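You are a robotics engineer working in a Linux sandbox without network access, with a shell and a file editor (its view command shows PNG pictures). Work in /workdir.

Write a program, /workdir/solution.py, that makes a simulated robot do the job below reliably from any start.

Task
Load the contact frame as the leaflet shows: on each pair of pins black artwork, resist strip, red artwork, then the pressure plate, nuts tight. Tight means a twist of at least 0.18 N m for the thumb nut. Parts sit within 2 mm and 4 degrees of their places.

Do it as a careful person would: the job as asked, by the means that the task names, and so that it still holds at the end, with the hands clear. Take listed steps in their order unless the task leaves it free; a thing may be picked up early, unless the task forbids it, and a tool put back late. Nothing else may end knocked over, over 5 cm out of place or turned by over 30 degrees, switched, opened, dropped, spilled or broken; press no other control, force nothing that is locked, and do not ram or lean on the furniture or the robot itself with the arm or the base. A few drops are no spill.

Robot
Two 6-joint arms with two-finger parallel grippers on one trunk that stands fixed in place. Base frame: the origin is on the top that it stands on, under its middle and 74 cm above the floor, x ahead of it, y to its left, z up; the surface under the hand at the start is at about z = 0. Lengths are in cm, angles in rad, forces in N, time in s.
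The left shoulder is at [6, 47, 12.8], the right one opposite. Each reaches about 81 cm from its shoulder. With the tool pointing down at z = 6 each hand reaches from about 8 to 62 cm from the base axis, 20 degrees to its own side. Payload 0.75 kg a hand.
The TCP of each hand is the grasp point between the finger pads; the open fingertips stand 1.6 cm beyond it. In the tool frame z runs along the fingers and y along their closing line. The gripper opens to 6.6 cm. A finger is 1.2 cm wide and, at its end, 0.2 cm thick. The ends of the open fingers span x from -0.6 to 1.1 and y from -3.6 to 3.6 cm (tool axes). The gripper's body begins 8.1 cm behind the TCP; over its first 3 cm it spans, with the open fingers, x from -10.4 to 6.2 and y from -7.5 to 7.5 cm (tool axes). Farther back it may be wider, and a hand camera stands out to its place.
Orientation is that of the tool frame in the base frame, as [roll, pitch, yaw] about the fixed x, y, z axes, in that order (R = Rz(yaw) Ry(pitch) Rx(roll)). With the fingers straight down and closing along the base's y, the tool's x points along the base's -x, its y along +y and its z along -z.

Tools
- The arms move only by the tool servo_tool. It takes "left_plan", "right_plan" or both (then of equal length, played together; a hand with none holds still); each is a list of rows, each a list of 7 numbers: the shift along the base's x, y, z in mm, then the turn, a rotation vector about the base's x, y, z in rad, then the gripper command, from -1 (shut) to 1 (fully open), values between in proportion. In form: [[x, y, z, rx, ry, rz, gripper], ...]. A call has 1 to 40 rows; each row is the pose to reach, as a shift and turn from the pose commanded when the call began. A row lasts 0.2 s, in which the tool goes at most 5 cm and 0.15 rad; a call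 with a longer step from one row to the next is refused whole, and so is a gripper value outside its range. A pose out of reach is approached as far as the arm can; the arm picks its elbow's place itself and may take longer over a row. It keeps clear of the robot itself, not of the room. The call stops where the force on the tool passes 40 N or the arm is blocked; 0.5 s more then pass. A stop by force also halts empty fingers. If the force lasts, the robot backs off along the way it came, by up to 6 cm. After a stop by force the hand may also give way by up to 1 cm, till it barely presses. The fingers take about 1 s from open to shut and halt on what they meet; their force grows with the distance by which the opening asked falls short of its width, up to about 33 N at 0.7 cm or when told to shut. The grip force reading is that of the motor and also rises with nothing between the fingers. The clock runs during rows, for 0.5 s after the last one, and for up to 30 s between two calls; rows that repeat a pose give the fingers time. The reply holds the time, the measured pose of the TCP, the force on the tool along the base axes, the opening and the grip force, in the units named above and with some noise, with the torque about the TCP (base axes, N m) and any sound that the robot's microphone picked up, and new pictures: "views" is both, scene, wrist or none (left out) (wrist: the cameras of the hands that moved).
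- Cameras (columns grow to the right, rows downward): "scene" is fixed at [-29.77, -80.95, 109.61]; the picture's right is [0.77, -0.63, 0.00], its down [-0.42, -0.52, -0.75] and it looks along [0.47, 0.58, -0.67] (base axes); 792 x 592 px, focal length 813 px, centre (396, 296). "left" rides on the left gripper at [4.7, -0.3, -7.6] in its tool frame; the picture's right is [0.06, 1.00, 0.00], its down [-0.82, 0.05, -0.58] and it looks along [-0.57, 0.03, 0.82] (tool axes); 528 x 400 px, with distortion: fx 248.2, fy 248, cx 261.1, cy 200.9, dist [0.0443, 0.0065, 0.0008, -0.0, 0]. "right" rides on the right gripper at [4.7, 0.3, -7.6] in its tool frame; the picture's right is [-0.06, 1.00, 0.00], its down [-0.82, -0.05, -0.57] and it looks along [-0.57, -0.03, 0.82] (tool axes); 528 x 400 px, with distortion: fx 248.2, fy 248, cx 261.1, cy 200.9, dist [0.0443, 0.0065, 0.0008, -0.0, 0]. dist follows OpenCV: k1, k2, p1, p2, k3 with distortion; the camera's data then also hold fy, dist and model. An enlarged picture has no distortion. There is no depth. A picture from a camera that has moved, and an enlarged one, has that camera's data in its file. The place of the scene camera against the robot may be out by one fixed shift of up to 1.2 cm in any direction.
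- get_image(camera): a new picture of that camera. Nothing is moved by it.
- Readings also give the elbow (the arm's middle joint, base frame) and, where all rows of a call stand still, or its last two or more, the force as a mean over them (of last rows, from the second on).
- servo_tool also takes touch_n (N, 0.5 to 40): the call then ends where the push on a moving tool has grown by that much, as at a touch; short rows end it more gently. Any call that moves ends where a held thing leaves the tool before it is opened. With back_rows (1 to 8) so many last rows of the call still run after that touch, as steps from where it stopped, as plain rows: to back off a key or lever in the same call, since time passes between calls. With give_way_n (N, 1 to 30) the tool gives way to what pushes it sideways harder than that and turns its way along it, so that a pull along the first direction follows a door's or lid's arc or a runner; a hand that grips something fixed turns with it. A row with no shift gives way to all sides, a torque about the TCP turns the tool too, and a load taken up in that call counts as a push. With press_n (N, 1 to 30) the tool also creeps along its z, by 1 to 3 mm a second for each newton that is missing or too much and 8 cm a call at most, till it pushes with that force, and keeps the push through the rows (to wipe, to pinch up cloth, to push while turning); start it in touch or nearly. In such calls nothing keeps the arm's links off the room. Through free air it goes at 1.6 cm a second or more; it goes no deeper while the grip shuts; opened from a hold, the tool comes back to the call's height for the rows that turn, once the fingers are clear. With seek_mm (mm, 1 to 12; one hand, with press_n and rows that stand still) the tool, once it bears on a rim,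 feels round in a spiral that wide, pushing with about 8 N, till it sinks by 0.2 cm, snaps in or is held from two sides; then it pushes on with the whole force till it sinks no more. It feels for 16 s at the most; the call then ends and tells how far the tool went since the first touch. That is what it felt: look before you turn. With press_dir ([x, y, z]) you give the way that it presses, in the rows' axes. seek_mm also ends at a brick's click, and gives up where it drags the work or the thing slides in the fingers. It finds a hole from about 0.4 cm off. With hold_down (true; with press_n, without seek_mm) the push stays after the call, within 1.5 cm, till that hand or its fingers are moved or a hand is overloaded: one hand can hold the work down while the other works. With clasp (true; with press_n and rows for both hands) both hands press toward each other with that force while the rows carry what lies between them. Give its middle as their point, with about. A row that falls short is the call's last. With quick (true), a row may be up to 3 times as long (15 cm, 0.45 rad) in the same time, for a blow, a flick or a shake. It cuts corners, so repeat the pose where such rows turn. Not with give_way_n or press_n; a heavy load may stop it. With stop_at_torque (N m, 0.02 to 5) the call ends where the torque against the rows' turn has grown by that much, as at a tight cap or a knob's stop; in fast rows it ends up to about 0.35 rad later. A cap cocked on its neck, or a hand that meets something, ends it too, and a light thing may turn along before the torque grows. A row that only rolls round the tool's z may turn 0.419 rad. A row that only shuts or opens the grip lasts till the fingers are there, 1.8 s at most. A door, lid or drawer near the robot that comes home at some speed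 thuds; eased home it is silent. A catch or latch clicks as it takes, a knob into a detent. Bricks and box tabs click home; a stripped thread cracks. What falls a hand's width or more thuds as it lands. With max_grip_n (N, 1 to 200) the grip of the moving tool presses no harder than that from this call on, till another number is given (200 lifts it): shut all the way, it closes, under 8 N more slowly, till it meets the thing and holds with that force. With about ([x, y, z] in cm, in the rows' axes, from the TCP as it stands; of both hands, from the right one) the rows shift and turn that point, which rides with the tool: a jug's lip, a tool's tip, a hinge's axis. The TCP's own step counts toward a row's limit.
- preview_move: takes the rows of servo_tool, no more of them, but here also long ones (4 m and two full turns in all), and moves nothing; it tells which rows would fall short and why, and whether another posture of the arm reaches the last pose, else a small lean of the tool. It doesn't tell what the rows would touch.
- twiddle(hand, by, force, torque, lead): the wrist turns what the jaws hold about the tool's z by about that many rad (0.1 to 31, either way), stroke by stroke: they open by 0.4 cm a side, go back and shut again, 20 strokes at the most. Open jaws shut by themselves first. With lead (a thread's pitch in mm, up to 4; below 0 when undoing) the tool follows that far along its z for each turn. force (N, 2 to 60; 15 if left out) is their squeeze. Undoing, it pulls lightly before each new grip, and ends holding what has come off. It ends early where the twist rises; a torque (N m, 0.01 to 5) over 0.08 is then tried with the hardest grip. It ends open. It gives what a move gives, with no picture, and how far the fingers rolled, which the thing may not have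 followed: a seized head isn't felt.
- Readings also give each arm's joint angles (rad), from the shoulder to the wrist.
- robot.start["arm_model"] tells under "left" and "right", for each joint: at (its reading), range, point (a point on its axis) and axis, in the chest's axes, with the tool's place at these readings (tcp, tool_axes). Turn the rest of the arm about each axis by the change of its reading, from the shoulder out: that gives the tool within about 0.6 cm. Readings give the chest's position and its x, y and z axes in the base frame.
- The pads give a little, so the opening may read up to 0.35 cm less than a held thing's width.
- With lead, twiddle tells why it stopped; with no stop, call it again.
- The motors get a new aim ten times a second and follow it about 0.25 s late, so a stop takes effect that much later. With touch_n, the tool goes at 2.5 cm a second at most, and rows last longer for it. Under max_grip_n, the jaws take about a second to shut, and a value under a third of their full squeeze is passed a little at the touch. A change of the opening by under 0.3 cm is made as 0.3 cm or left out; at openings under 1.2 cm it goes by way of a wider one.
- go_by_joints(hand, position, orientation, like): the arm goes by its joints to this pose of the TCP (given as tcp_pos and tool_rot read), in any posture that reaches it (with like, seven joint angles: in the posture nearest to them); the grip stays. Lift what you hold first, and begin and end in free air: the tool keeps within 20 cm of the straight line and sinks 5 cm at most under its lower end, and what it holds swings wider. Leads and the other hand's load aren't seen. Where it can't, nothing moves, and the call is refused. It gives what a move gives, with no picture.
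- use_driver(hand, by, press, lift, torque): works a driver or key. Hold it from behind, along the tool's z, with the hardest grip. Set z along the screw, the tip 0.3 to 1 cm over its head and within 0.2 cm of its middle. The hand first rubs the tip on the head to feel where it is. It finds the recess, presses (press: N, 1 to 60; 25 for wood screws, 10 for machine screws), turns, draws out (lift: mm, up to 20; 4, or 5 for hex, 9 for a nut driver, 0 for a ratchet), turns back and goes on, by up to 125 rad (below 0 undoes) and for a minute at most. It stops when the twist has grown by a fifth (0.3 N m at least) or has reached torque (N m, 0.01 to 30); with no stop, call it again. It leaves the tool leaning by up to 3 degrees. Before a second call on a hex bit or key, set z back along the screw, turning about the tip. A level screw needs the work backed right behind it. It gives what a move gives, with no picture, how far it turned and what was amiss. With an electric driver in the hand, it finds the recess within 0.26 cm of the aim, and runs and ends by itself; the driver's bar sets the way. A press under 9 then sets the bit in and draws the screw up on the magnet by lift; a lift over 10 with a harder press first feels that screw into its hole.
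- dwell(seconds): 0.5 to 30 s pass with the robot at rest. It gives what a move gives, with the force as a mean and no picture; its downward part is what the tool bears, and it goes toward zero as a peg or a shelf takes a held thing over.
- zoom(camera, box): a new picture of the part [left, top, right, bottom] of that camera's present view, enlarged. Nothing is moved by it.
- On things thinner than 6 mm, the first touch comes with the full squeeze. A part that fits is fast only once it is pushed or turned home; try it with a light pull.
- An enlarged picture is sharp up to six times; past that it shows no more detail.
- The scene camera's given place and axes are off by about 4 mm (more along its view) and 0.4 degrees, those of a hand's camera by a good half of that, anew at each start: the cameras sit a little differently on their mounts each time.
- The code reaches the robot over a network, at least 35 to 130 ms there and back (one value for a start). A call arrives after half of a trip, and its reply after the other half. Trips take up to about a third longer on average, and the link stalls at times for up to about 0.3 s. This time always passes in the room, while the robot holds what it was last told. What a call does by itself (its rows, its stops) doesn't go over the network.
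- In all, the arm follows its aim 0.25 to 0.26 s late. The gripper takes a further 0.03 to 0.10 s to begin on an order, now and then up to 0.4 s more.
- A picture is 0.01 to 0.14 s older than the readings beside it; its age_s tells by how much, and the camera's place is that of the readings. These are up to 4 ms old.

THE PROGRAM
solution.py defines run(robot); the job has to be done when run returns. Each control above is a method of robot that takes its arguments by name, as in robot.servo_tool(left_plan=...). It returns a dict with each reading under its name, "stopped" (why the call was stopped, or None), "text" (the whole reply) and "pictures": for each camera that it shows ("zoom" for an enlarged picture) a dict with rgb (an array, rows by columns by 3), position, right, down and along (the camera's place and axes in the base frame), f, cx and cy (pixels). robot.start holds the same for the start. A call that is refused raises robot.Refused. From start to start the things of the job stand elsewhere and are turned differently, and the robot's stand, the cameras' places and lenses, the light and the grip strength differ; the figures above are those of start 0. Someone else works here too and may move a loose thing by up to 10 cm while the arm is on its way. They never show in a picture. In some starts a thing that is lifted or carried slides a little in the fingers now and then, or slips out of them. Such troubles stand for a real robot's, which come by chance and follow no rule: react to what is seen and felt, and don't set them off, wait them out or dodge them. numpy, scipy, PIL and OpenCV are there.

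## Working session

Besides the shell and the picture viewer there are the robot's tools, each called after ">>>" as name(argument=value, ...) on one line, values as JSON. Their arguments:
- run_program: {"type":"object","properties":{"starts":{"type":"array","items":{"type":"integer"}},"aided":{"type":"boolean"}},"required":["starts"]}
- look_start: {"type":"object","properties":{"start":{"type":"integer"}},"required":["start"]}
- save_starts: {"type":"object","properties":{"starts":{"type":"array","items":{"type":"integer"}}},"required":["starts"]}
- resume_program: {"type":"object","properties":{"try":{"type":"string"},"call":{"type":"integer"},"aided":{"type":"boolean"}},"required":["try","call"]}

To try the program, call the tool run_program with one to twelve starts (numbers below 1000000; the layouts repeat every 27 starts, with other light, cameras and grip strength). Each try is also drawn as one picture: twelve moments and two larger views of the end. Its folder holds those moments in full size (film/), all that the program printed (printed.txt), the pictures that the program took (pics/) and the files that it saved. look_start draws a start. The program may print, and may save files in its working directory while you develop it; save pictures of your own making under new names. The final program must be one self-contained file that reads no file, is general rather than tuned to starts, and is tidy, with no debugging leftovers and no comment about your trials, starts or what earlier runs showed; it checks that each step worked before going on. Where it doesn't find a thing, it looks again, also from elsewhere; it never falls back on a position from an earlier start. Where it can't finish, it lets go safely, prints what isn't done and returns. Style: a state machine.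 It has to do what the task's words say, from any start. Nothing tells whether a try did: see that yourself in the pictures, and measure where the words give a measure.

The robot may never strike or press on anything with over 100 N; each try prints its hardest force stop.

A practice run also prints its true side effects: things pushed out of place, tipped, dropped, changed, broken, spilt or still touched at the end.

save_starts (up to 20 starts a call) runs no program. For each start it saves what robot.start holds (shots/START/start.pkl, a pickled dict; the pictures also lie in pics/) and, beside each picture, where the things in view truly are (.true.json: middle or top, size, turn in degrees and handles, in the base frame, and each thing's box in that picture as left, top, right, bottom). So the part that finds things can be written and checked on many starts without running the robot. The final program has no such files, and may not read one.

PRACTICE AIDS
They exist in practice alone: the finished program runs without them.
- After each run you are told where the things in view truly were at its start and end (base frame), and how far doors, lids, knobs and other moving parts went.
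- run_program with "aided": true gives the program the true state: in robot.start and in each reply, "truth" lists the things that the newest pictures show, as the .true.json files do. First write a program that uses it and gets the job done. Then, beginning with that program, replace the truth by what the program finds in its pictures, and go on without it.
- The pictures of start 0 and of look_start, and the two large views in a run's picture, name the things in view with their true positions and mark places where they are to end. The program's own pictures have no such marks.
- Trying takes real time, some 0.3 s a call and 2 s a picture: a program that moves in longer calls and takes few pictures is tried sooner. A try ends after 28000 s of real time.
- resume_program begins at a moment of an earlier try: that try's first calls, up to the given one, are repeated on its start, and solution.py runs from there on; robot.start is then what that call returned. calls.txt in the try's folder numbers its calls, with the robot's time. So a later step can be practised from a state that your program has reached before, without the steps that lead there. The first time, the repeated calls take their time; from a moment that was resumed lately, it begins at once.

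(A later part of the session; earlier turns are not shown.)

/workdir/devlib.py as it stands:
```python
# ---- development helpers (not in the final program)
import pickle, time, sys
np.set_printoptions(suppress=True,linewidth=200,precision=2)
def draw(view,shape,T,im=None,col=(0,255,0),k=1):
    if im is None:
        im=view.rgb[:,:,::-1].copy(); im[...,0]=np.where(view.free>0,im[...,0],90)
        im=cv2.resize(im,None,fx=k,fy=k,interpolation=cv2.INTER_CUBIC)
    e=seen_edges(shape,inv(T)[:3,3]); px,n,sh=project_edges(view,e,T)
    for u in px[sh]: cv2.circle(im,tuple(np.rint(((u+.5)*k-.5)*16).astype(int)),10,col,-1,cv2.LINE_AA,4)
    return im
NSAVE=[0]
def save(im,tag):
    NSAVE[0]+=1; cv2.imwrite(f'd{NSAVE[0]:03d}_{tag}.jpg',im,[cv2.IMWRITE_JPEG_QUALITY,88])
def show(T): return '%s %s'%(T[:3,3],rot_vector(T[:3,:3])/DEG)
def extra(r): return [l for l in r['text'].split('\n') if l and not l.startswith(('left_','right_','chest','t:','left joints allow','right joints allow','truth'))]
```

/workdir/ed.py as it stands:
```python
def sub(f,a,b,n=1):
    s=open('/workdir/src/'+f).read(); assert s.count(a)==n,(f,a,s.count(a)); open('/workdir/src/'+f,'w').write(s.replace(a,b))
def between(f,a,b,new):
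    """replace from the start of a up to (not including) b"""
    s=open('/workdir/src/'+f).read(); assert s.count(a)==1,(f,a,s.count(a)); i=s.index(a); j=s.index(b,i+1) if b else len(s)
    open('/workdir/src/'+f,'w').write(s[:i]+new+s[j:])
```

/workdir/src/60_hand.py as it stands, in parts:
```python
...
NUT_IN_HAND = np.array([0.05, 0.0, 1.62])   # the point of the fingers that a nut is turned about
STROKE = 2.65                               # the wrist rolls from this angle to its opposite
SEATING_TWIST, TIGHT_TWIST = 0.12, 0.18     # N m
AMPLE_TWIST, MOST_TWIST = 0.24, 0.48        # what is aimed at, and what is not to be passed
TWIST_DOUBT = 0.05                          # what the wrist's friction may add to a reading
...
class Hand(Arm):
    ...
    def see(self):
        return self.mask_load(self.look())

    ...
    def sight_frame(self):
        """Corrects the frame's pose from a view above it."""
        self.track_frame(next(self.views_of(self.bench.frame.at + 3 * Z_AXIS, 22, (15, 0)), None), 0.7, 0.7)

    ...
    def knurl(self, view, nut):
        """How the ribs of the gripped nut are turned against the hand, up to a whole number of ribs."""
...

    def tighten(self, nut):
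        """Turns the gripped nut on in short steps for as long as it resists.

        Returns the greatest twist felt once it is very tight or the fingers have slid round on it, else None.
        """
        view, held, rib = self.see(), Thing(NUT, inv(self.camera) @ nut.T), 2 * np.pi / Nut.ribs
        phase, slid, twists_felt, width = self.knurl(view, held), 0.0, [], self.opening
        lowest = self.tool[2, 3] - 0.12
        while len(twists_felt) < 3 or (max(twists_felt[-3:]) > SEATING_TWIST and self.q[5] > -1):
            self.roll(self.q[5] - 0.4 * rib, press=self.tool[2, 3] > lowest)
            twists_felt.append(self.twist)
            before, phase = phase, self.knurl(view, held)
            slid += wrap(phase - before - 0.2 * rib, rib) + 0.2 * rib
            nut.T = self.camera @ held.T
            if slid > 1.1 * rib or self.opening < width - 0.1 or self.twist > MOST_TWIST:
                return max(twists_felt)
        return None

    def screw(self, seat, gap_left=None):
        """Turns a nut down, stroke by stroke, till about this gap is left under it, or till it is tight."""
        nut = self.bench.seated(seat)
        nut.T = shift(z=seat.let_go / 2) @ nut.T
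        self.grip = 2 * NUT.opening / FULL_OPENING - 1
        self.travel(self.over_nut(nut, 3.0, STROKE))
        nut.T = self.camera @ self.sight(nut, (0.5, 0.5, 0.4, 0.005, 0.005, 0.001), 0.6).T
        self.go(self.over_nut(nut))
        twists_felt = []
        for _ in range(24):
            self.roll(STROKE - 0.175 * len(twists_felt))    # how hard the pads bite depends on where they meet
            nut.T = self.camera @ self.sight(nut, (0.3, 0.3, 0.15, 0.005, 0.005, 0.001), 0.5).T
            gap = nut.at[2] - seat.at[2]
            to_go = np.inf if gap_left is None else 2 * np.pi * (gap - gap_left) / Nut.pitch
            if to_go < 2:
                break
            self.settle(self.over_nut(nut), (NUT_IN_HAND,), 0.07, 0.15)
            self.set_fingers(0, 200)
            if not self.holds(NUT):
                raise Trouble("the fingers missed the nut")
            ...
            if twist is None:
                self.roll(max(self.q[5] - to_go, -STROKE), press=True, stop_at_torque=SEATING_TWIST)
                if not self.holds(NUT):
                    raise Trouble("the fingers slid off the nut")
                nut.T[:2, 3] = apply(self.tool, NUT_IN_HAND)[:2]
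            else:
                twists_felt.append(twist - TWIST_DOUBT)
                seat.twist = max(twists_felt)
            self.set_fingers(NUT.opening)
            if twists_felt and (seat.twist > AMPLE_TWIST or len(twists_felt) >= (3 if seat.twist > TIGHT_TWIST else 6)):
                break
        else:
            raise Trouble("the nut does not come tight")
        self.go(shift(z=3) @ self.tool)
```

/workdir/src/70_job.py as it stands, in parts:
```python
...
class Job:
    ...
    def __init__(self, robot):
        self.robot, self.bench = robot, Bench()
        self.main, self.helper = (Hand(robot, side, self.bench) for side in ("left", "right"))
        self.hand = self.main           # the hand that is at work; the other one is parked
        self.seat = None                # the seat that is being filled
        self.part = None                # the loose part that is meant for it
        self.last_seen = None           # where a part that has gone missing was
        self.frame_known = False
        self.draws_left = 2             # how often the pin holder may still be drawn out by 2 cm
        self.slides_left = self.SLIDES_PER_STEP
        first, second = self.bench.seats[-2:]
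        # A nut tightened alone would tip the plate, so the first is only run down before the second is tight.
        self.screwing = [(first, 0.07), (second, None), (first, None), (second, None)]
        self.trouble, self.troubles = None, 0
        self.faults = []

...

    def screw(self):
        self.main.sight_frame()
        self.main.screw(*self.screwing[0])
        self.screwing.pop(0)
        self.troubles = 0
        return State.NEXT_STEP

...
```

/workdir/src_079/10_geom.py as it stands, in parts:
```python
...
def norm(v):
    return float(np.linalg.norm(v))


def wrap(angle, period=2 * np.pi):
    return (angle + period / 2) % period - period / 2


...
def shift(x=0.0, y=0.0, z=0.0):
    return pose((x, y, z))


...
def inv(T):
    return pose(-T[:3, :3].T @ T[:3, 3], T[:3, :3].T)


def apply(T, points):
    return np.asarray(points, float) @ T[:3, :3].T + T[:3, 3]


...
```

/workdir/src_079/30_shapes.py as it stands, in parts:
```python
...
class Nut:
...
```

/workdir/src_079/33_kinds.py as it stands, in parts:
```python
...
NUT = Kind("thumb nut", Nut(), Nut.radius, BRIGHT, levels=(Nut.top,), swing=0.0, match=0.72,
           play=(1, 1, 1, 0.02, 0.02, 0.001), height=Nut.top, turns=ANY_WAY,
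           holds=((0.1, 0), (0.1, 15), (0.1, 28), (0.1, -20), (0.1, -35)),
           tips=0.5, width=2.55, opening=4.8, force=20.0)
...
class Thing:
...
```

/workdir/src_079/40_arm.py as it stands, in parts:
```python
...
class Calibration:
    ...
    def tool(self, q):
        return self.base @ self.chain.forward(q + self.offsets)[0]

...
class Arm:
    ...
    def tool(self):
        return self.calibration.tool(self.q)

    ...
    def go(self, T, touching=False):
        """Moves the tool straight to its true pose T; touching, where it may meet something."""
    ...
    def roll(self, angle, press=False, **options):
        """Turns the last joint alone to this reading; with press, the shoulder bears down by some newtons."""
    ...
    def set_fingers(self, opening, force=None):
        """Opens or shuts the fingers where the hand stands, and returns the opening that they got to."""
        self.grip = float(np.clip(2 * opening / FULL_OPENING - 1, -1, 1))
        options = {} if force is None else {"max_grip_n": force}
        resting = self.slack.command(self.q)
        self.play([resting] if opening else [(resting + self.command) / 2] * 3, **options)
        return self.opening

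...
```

View /workdir/runs/080_start103/film.png

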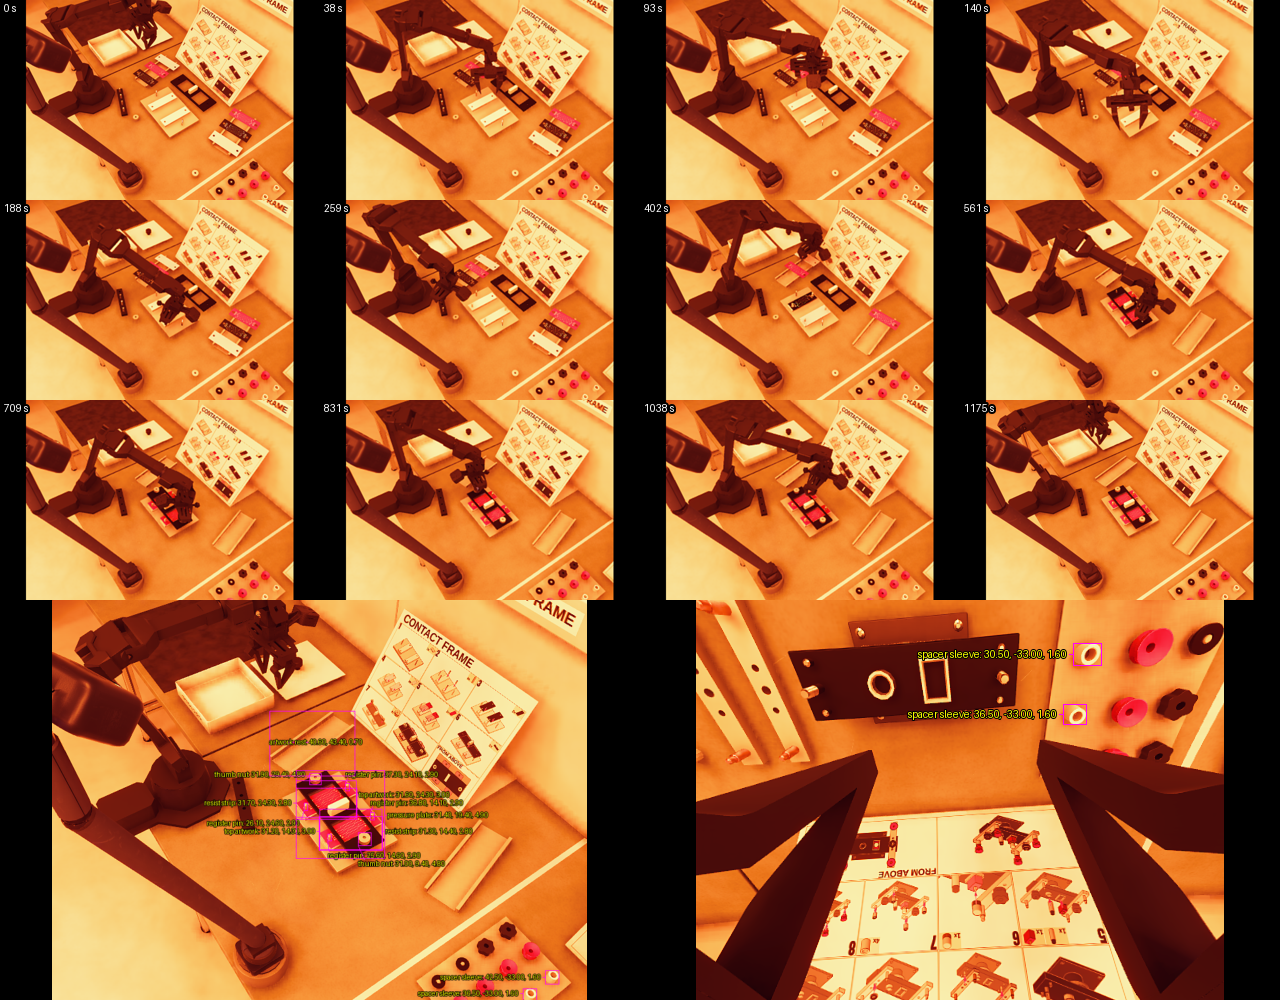

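```bash
cd /workdir && grep -v preview runs/080_start103/log.txt | awk -F'[][]' '$2>=854 && $2<=870' | cut -c1-120; echo; grep -v preview runs/080_start106/log.txt | awk -F'[][]' '$2>=953 && $2<=1027' | cut -c1-120; grep -v preview runs/080_start102/log.txt | grep -B14 "TROUBLE the left hand is held off" | cut -c1-220;  grep -v preview runs/080_start104/log.txt | grep -B18 "TROUBLE the left hand is held off" | cut -c1-220
```

```text
[854]    fit d148 Nut s0.98 v1.00 d10 [-0.01  0.04 -0.05] [-0.02 -0.   -0.  ]
[854]    sight nut at [31.11 29.29  4.04]
[859]    settle miss 0.04 0.05
[859]       go [-0.08 -0.   -0.07] dq[ 2.7  0.8  1.9 -2.  -0.7  3.2] lead[ -8.  -35.6  28.8  22.3 -26.6 -31.5] q[0.6  0.
[859]       go [-0.06  0.07  0.  ] dq[-3.3 -1.1  1.3  4.8  2.3 -2.7] lead[ -8.9 -34.3  10.5  16.5 -29.1 -28.5] q[0.59 0.
[859]       go [ 0.11 -0.02 -0.02] dq[ 0.6  1.  -0.3 -3.5 -4.4  8.1] lead[ -5.8  -5.8  11.2  15.8 -31.9 -30.3] q[0.6  0.
[859]       go [-0.08 -0.   -0.02] dq[ 0.5  2.4 -2.   1.8  5.5 -3.8] lead[-11.4 -37.6  17.1  18.6 -29.1 -29.9] q[0.6  0.
[859]       go [0.03 0.03 0.05] dq[-3.1 -4.2  3.2  3.1 -4.6 -4. ] lead[ -6.8 -32.6  24.8  10.  -31.6 -20.4] q[0.59 0.   
[860]    set_fingers (0, 200) -> 2.48 tips[31.17 29.1   4.57]
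[863]    knurl -0.2 truth -68.0
[864]    roll 2.54 q6 2.56 tw 0.08 open 2.48 [31.07 29.34  4.5 ]
[865]    knurl 5.1 truth -68.0
[866]    roll 2.45 q6 2.46 tw 0.06 open 2.45 [31.09 29.33  4.44]
[867]    knurl -4.4 truth -68.0
[868]    roll 2.36 q6 2.38 tw 0.10 open 2.42 [31.09 29.31  4.45]
[869]    knurl 0.3 truth -68.0
[869]    tighten None
[870] REPLY stopped in row 10 (left hand): the torque grew by the amount asked; the commanded pose is now the measured o
[870]    roll -2.65 q6 1.41 tw -0.10 open 0.00 [30.4  28.42  4.31]
[870] RECOVER t=1114 left  
[870] TROUBLE the fingers slid off the nut

[953]    fit d160 Nut s0.99 v1.00 d11 [ 0.05 -0.01 -0.  ] [-0.06 -0.05 -0.  ]
[953]    sight nut at [29.54  7.03  4.03]
[959]    settle miss 0.04 0.10
[959]       go [ 0.05 -0.26  0.95] dq[ -6.3 -10.5 -16.4  19.7  17.5   5.8] lead[ 10.8 -37.9  22.  -22.6 -20.7  -3.5] q[0
[959]       go [-0.03 -0.11  0.35] dq[-2.7 -3.4 -6.7 10.5  8.2 -1.4] lead[ 12.3   7.8  24.2 -27.9 -26.5  -6.4] q[0.96 0.
[959]       go [-0.09  0.02  0.07] dq[ 1.3 -3.4  3.1  0.3 -0.3  5.7] lead[  9.8   9.6  18.2 -23.2 -23.1  -5. ] q[0.96 0.
[959]       go [ 0.09  0.06 -0.09] dq[-2.5  3.  -1.7  0.5  1.4  1.8] lead[  6.    4.8   3.9 -21.7 -22.7  -7.4] q[0.96 0.
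[959]       go [ 0.02 -0.07  0.07] dq[ 0.3 -0.2 -2.1  0.3 -0.1 -1. ] lead[  9.7 -38.   22.  -21.  -22.8  -5.6] q[0.96 0.
[959]       go [ 0.    0.04 -0.1 ] dq[-0.7 -1.   5.3  0.6 -6.2 -0.1] lead[  8.8 -26.1  15.3 -21.  -14.6   1.2] q[0.96 0.
[960]    set_fingers (0, 200) -> 2.48 tips[29.58  6.88  4.42]
[963]    knurl -0.7 truth -174.0
[964]    roll 2.56 q6 2.58 tw 0.20 open 2.48 [29.53  7.1   4.44]
[965]    knurl -0.6 truth -178.0
[966]    roll 2.48 q6 2.50 tw 0.20 open 2.48 [29.54  7.08  4.42]
[967]    knurl -0.2 truth 178.0
[968]    roll 2.39 q6 2.42 tw 0.21 open 2.48 [29.55  7.08  4.42]
[969]    knurl 0.2 truth 173.0
[970]    roll 2.31 q6 2.33 tw 0.23 open 2.48 [29.53  7.07  4.41]
[971]    knurl 1.1 truth 170.0
[972]    roll 2.23 q6 2.24 tw 0.25 open 2.48 [29.56  7.09  4.39]
[973]    knurl 1.6 truth 165.0
[974]    roll 2.14 q6 2.16 tw 0.26 open 2.52 [29.55  7.05  4.38]
[975]    knurl 3.1 truth 162.0
[976]    roll 2.06 q6 2.08 tw 0.13 open 2.48 [29.5   6.97  4.36]
[977]    knurl 7.5 truth 162.0
[978]    roll 1.97 q6 1.98 tw 0.03 open 2.45 [29.44  6.95  4.33]
[979]    knurl -2.6 truth 162.0
[980]    roll 1.88 q6 1.90 tw 0.24 open 2.45 [29.41  6.9   4.28]
[981]    knurl 1.9 truth 162.0
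[981]    tighten 0.2556877581807913
[982]    set_fingers (4.8, None) -> 4.83 tips[29.27  6.68  4.48]
[986]    fit d161 Nut s0.87 v1.00 d11 [-0.   -0.01  0.01] [ 0.27 -0.26  0.  ]
[986]    sight nut at [29.49  7.09  3.96]
[988]    settle miss 0.03 0.04
[989]    set_fingers (0, 200) -> 2.45 tips[29.53  6.92  4.37]
[989]    RISE [ 0.07  0.08 -0.13] sides [ 1.04  1.05  0.89 -1.25 -0.65 -1.28] fric [ 3.3 20.   8.4  2.9  3.8  3.5]
[992]    knurl 1.6 truth 161.0
[993]    roll 2.43 q6 2.45 tw 0.23 open 2.41 [29.52  7.06  4.36]
[994]    knurl 6.1 truth 161.0
[995]    roll 2.34 q6 2.36 tw 0.24 open 2.41 [29.52  7.03  4.34]
[996]    knurl 7.4 truth 158.0
[997]    roll 2.26 q6 2.27 tw 0.24 open 2.41 [29.51  7.03  4.32]
[998]    knurl -7.1 truth 154.0
[999]    roll 2.17 q6 2.19 tw 0.24 open 2.41 [29.5   7.03  4.31]
[1000]    knurl -6.7 truth 150.0
[1001]    roll 2.09 q6 2.11 tw 0.29 open 2.41 [29.5   7.02  4.3 ]
[1002]    knurl -6.3 truth 145.0
[1003]    roll 2.00 q6 2.03 tw 0.25 open 2.41 [29.49  7.    4.29]
[1004]    knurl -6.0 truth 141.0
[1005]    roll 1.92 q6 1.95 tw 0.29 open 2.41 [29.47  7.02  4.28]
[1006]    knurl -5.1 truth 138.0
[1007]    roll 1.84 q6 1.87 tw 0.33 open 2.45 [29.45  7.    4.27]
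[1008]    knurl -4.3 truth 134.0
[1009]    roll 1.77 q6 1.80 tw 0.35 open 2.45 [29.42  6.98  4.26]
[1010]    knurl -3.4 truth 131.0
[1011]    roll 1.69 q6 1.73 tw 0.35 open 2.45 [29.39  7.    4.24]
[1012]    knurl -3.0 truth 127.0
[1013]    roll 1.62 q6 1.65 tw 0.35 open 2.45 [29.28  7.03  4.23]
[1014]    knurl -2.9 truth 123.0
[1015]    roll 1.55 q6 1.58 tw 0.38 open 2.48 [29.22  7.04  4.24]
[1016]    knurl -2.7 truth 120.0
[1017]    roll 1.48 q6 1.51 tw 0.44 open 2.48 [29.08  7.1   4.25]
[1018]    knurl -2.2 truth 116.0
[1019]    roll 1.40 q6 1.43 tw 0.38 open 2.48 [28.92  7.12  4.26]
[1020]    knurl -2.3 truth 112.0
[1021]    roll 1.32 q6 1.35 tw 0.44 open 2.48 [28.83  7.17  4.26]
[1022]    knurl -1.2 truth 108.0
[1023]    roll 1.25 q6 1.29 tw 0.42 open 2.52 [28.64  7.19  4.25]
[1024]    knurl 0.8 truth 106.0
[1025]    roll 1.18 q6 1.21 tw 0.32 open 2.52 [28.41  7.25  4.24]
[1026]    knurl 4.3 truth 106.0
[1026]    tighten 0.4431432013077832
[1027]    set_fingers (4.8, None) -> 4.79 tips[28.23  7.14  4.8 ]
[823]    roll 2.38 q6 2.39 tw 0.05 open 2.47 [31.67 10.16  4.63]
[824]    knurl -6.0 truth 76.0
[824]    tighten None
[825] REPLY stopped in row 25 (left hand): the torque grew by the amount asked; the commanded pose is now the measured one []
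[825]    roll -2.65 q6 -0.62 tw -0.13 open 2.46 [31.65 10.23  4.57]
[826]    set_fingers (4.8, None) -> 4.76 tips[31.63 10.43  4.57]
[830]    fit d149 Nut s0.98 v1.00 d12 [ 0.05 -0.07  0.06] [-0.11 -0.02 -0.  ]
[830]    sight nut at [31.68 10.15  4.07]
[834]    settle RAISED the left hand is held off [31.6 10.2  6.2]
[834]       go [ 0.13 -0.42  1.37] dq[ -2.9   0.3 -49.1  13.8  53.8   2. ] lead[  7.  -45.3  52.3 -10.7 -64.8  -4.8] q[0.96 0.44 1.47 0.02 1.29 2.66]
[834]       go [-0.   -0.11  0.34] dq[  1.4  -1.  -10.3   0.2  11.9   5.9] lead[  5.  -34.2  53.   -7.3 -66.3 -14.3] q[0.96 0.44 1.51 0.01 1.25 2.67]
[834]       go [ 0.1   0.16 -0.37] dq[-2.3 11.8 -6.3 -3.2  8.4  0.8] lead[  0.5 -15.4  54.   -2.6 -68.2 -13. ] q[0.96 0.46 1.51 0.01 1.25 2.66]
[834]       go [-0.07  0.05 -0.51] dq[ 0.9 12.8 -3.  -1.   3.3 -2.7] lead[  4.2 -59.4  54.4  -0.3 -68.   -9.6] q[0.96 0.46 1.51 0.01 1.24 2.66]
[834] RECOVER t=1076 left  
[834] TROUBLE the left hand is held off [31.6 10.2  6.2]
[368]       go [ 0.03 -0.05  0.02] dq[ 0.9  0.7 -2.1 -0.4  0.7 -0. ] lead[ -4.1 -27.6   1.8   2.8   3.3   2.8] q[0.66 0.27 1.87 0.18 1.32 0.53]
[369]    dip 0.77 mark[[-5.69, 5.05, 4.13], [5.51, 5.05, 3.94]]
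[371]    fit d077 Strip s0.87 v0.90 d10 [-0.01  0.01 -0.02] [-0.17 -0.02 -0.03]
[373]    set_fingers (6.2, None) -> 6.21 tips[29.44 24.41  2.92]
[374] CHECK t=392 left ('resist strip', (0, 5.0, 2.6999999999999997)) 
[376]    fit d078 Strip s0.88 v1.00 d14 [ 0.01 -0.02 -0.08] [-0.19 -0.84  0.17]
[376] FIND_PART t=394 left ('red artwork', (0, -5.0, 2.9)) 
[376] PICK t=394 left ('red artwork', (0, -5.0, 2.9)) red artwork(43.1,-4.0,1.40|85)
[377]    first_allowed left n16 k0 cost1.3 tips[42.9 -6.   1. ] head85 lean30
[381]    fit d079 Strip s0.88 v1.00 d18 [-0.07  0.02 -0.16] [-0.38 -0.2   0.17]
[384]    fit d080 Strip s0.86 v1.00 d11 [ 0.08  0.   -0.07] [-0.17 -0.08  0.01]
[384]    settle miss 0.09 0.26
[388]    settle RAISED the left hand is held off [43.  -4.9  2.3]
[388]       go [0.18 0.01 0.  ] dq[-2.5  4.4 -8.1  0.4  2.9 -3.8] lead[ -2.6  -5.7  11.9  13.4 -16.5  -6.3] q[0.86 0.93 0.85 0.4  1.03 2.14]
[388]       go [0.12 0.06 0.27] dq[-1.5 -7.6  6.8 -0.2 -5.2  4.4] lead[  2.4 -48.3   2.2  12.4 -10.4  -6.1] q[0.86 0.92 0.87 0.4  1.02 2.14]
[388]       go [-0.15  0.   -0.24] dq[ 2.9  0.8  4.7 -3.7 -2.9  2. ] lead[ -1.   -0.6 -13.9  16.1   1.6 -12.8] q[0.87 0.93 0.86 0.4  1.03 2.14]
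[388]       go [ 0.04 -0.15  0.51] dq[  0.5  -2.7 -10.    0.3   6.8  -0. ] lead[ -6.2 -48.9  -1.6  15.1  -6.8 -11.8] q[0.86 0.93 0.85 0.4  1.03 2.14]
[388] RECOVER t=406 left ('red artwork', (0, -5.0, 2.9)) red artwork(43.1,-4.0,1.40|85)
[388] TROUBLE the left hand is held off [43.  -4.9  2.3]
```

```bash
cd /workdir && cat > /tmp/e.py <<'E'
from ed import *
between('60_hand.py','    def tighten(self, nut):','    def screw(self, seat, gap_left=None):','''    def tighten(self, nut):
        """Turns the gripped nut on in short steps for as long as it resists.

        Returns the greatest twist felt once the nut is very tight, the fingers slide round on it, or the hand
        begins to drag the frame; None where the nut turns freely or the stroke is used up.
        """
        view, held, rib = self.see(), Thing(NUT, inv(self.camera) @ nut.T), 2 * np.pi / Nut.ribs
        phase, slid, width, lowest = self.knurl(view, held), 0.0, self.opening, self.tool[2, 3] - 0.12
        twists_felt, places = [], []
        while self.q[5] > 0.2 - STROKE:
            self.roll(self.q[5] - 0.4 * rib, press=self.tool[2, 3] > lowest)
            before, phase = phase, self.knurl(view, held)
            slid += wrap(phase - before - 0.2 * rib, rib) + 0.2 * rib
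            nut.T = self.camera @ held.T
            twists_felt.append(self.twist)
            places.append(apply(self.tool, NUT_IN_HAND)[:2])
            strayed = norm(places[-1] - places[-8:][0])
            if slid > 1.1 * rib or strayed > 0.16 or self.opening < width - 0.1 or self.twist > MOST_TWIST:
                return max(twists_felt)
            if len(twists_felt) >= 3 and max(twists_felt[-3:]) < SEATING_TWIST and slid < 0.5 * rib:
                break
        return None

''')
sub('60_hand.py','''        """Turns a nut down, stroke by stroke, till about this gap is left under it, or till it is tight."""
''','''        """Turns a nut down, stroke by stroke, till about this gap is left under it, or till it is tight.

        Returns the angle of the longest stroke.
        """
''')
sub('60_hand.py','''        twists_felt = []
        for _ in range(24):''','''        twists_felt, longest = [], 0.0
        for _ in range(24):''')
sub('60_hand.py','''            self.set_fingers(NUT.opening)
            if twists_felt''','''            longest = max(longest, begin - self.q[5])
            self.set_fingers(NUT.opening)
            if twists_felt''')
sub('60_hand.py','''            self.roll(STROKE - 0.175 * len(twists_felt))    # how hard the pads bite depends on where they meet
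''','''            begin = STROKE - 0.175 * len(twists_felt)   # how well the pads bite depends on where they meet the ribs
            self.roll(begin)
''')
sub('60_hand.py','''        self.go(shift(z=3) @ self.tool)''','''        self.go(shift(z=3) @ self.tool)
        return longest''')
sub('60_hand.py',"AMPLE_TWIST, MOST_TWIST = 0.24, 0.48 ","AMPLE_TWIST, MOST_TWIST = 0.26, 0.42 ")
sub('70_job.py','''        self.screwing = [(first, 0.07), (second, None), (first, None), (second, None)]
''','''        self.screwing = [(first, 0.07)] + [(seat, None) for seat in (second, first, second, first, second)]
''')
sub('70_job.py','''    def screw(self):
        self.main.sight_frame()
        self.main.screw(*self.screwing[0])
        self.screwing.pop(0)
''','''    def screw(self):
        """Works on the nuts in turn, till one that was tight before is found to be so still."""
        self.main.sight_frame()
        stroke = self.main.screw(*self.screwing[0])
        self.screwing = [] if stroke < 1.0 and len(self.screwing) <= 3 else self.screwing[1:]
''')
E
PYTHONPATH=. python3 /tmp/e.py && awk 'length>120{print FILENAME": "FNR}' src/*.py; sed -n '/def tighten/,$p' src/60_hand.py; ./mk.sh devlib.py trace.py
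```

```text
    def tighten(self, nut):
        """Turns the gripped nut on in short steps for as long as it resists.

        Returns the greatest twist felt once the nut is very tight, the fingers slide round on it, or the hand
        begins to drag the frame; None where the nut turns freely or the stroke is used up.
        """
        view, held, rib = self.see(), Thing(NUT, inv(self.camera) @ nut.T), 2 * np.pi / Nut.ribs
        phase, slid, width, lowest = self.knurl(view, held), 0.0, self.opening, self.tool[2, 3] - 0.12
        twists_felt, places = [], []
        while self.q[5] > 0.2 - STROKE:
            self.roll(self.q[5] - 0.4 * rib, press=self.tool[2, 3] > lowest)
            before, phase = phase, self.knurl(view, held)
            slid += wrap(phase - before - 0.2 * rib, rib) + 0.2 * rib
            nut.T = self.camera @ held.T
            twists_felt.append(self.twist)
            places.append(apply(self.tool, NUT_IN_HAND)[:2])
            strayed = norm(places[-1] - places[-8:][0])
            if slid > 1.1 * rib or strayed > 0.16 or self.opening < width - 0.1 or self.twist > MOST_TWIST:
                return max(twists_felt)
            if len(twists_felt) >= 3 and max(twists_felt[-3:]) < SEATING_TWIST and slid < 0.5 * rib:
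                break
        return None

    def screw(self, seat, gap_left=None):
        """Turns a nut down, stroke by stroke, till about this gap is left under it, or till it is tight.

        Returns the angle of the longest stroke.
        """
        nut = self.bench.seated(seat)
        nut.T = shift(z=seat.let_go / 2) @ nut.T
        self.grip = 2 * NUT.opening / FULL_OPENING - 1
        self.travel(self.over_nut(nut, 3.0, STROKE))
        nut.T = self.camera @ self.sight(nut, (0.5, 0.5, 0.4, 0.005, 0.005, 0.001), 0.6).T
        self.go(self.over_nut(nut))
        twists_felt, longest = [], 0.0
        for _ in range(24):
            begin = STROKE - 0.175 * len(twists_felt)   # how well the pads bite depends on where they meet the ribs
            self.roll(begin)
            nut.T = self.camera @ self.sight(nut, (0.3, 0.3, 0.15, 0.005, 0.005, 0.001), 0.5).T
            gap = nut.at[2] - seat.at[2]
            to_go = np.inf if gap_left is None else 2 * np.pi * (gap - gap_left) / Nut.pitch
            if to_go < 2:
                break
            self.settle(self.over_nut(nut), (NUT_IN_HAND,), 0.07, 0.15)
            self.set_fingers(0, 200)
            if not self.holds(NUT):
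                raise Trouble("the fingers missed the nut")
            twist = self.tighten(nut) if gap_left is None and gap < 0.2 else None
            if twist is None:
                self.roll(max(self.q[5] - to_go, -STROKE), press=True, stop_at_torque=SEATING_TWIST)
                if not self.holds(NUT):
                    raise Trouble("the fingers slid off the nut")
                nut.T[:2, 3] = apply(self.tool, NUT_IN_HAND)[:2]
            else:
                twists_felt.append(twist - TWIST_DOUBT)
                seat.twist = max(twists_felt)
            longest = max(longest, begin - self.q[5])
            self.set_fingers(NUT.opening)
            if twists_felt and (seat.twist > AMPLE_TWIST or len(twists_felt) >= (3 if seat.twist > TIGHT_TWIST else 6)):
                break
        else:
            raise Trouble("the nut does not come tight")
        self.go(shift(z=3) @ self.tool)
        return longest
2146 solution.py
```

```bash
cd /workdir && cat > /tmp/e.py <<'E'
from ed import *
sub('70_job.py','''        self.main.sight_frame()
        stroke = self.main.screw(*self.screwing[0])
        self.screwing = [] if stroke < 1.0 and len(self.screwing) <= 3 else self.screwing[1:]
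''','''        seat, gap_left = self.screwing[0]
        self.main.sight_frame()
        stayed = self.main.screw(seat, gap_left) < 1.0 and seat.twist > TIGHT_TWIST
        self.screwing = [] if stayed and len(self.screwing) <= 3 else self.screwing[1:]
''')
E
PYTHONPATH=. python3 /tmp/e.py; ./mk.sh devlib.py trace.py
```

```text
2147 solution.py
```

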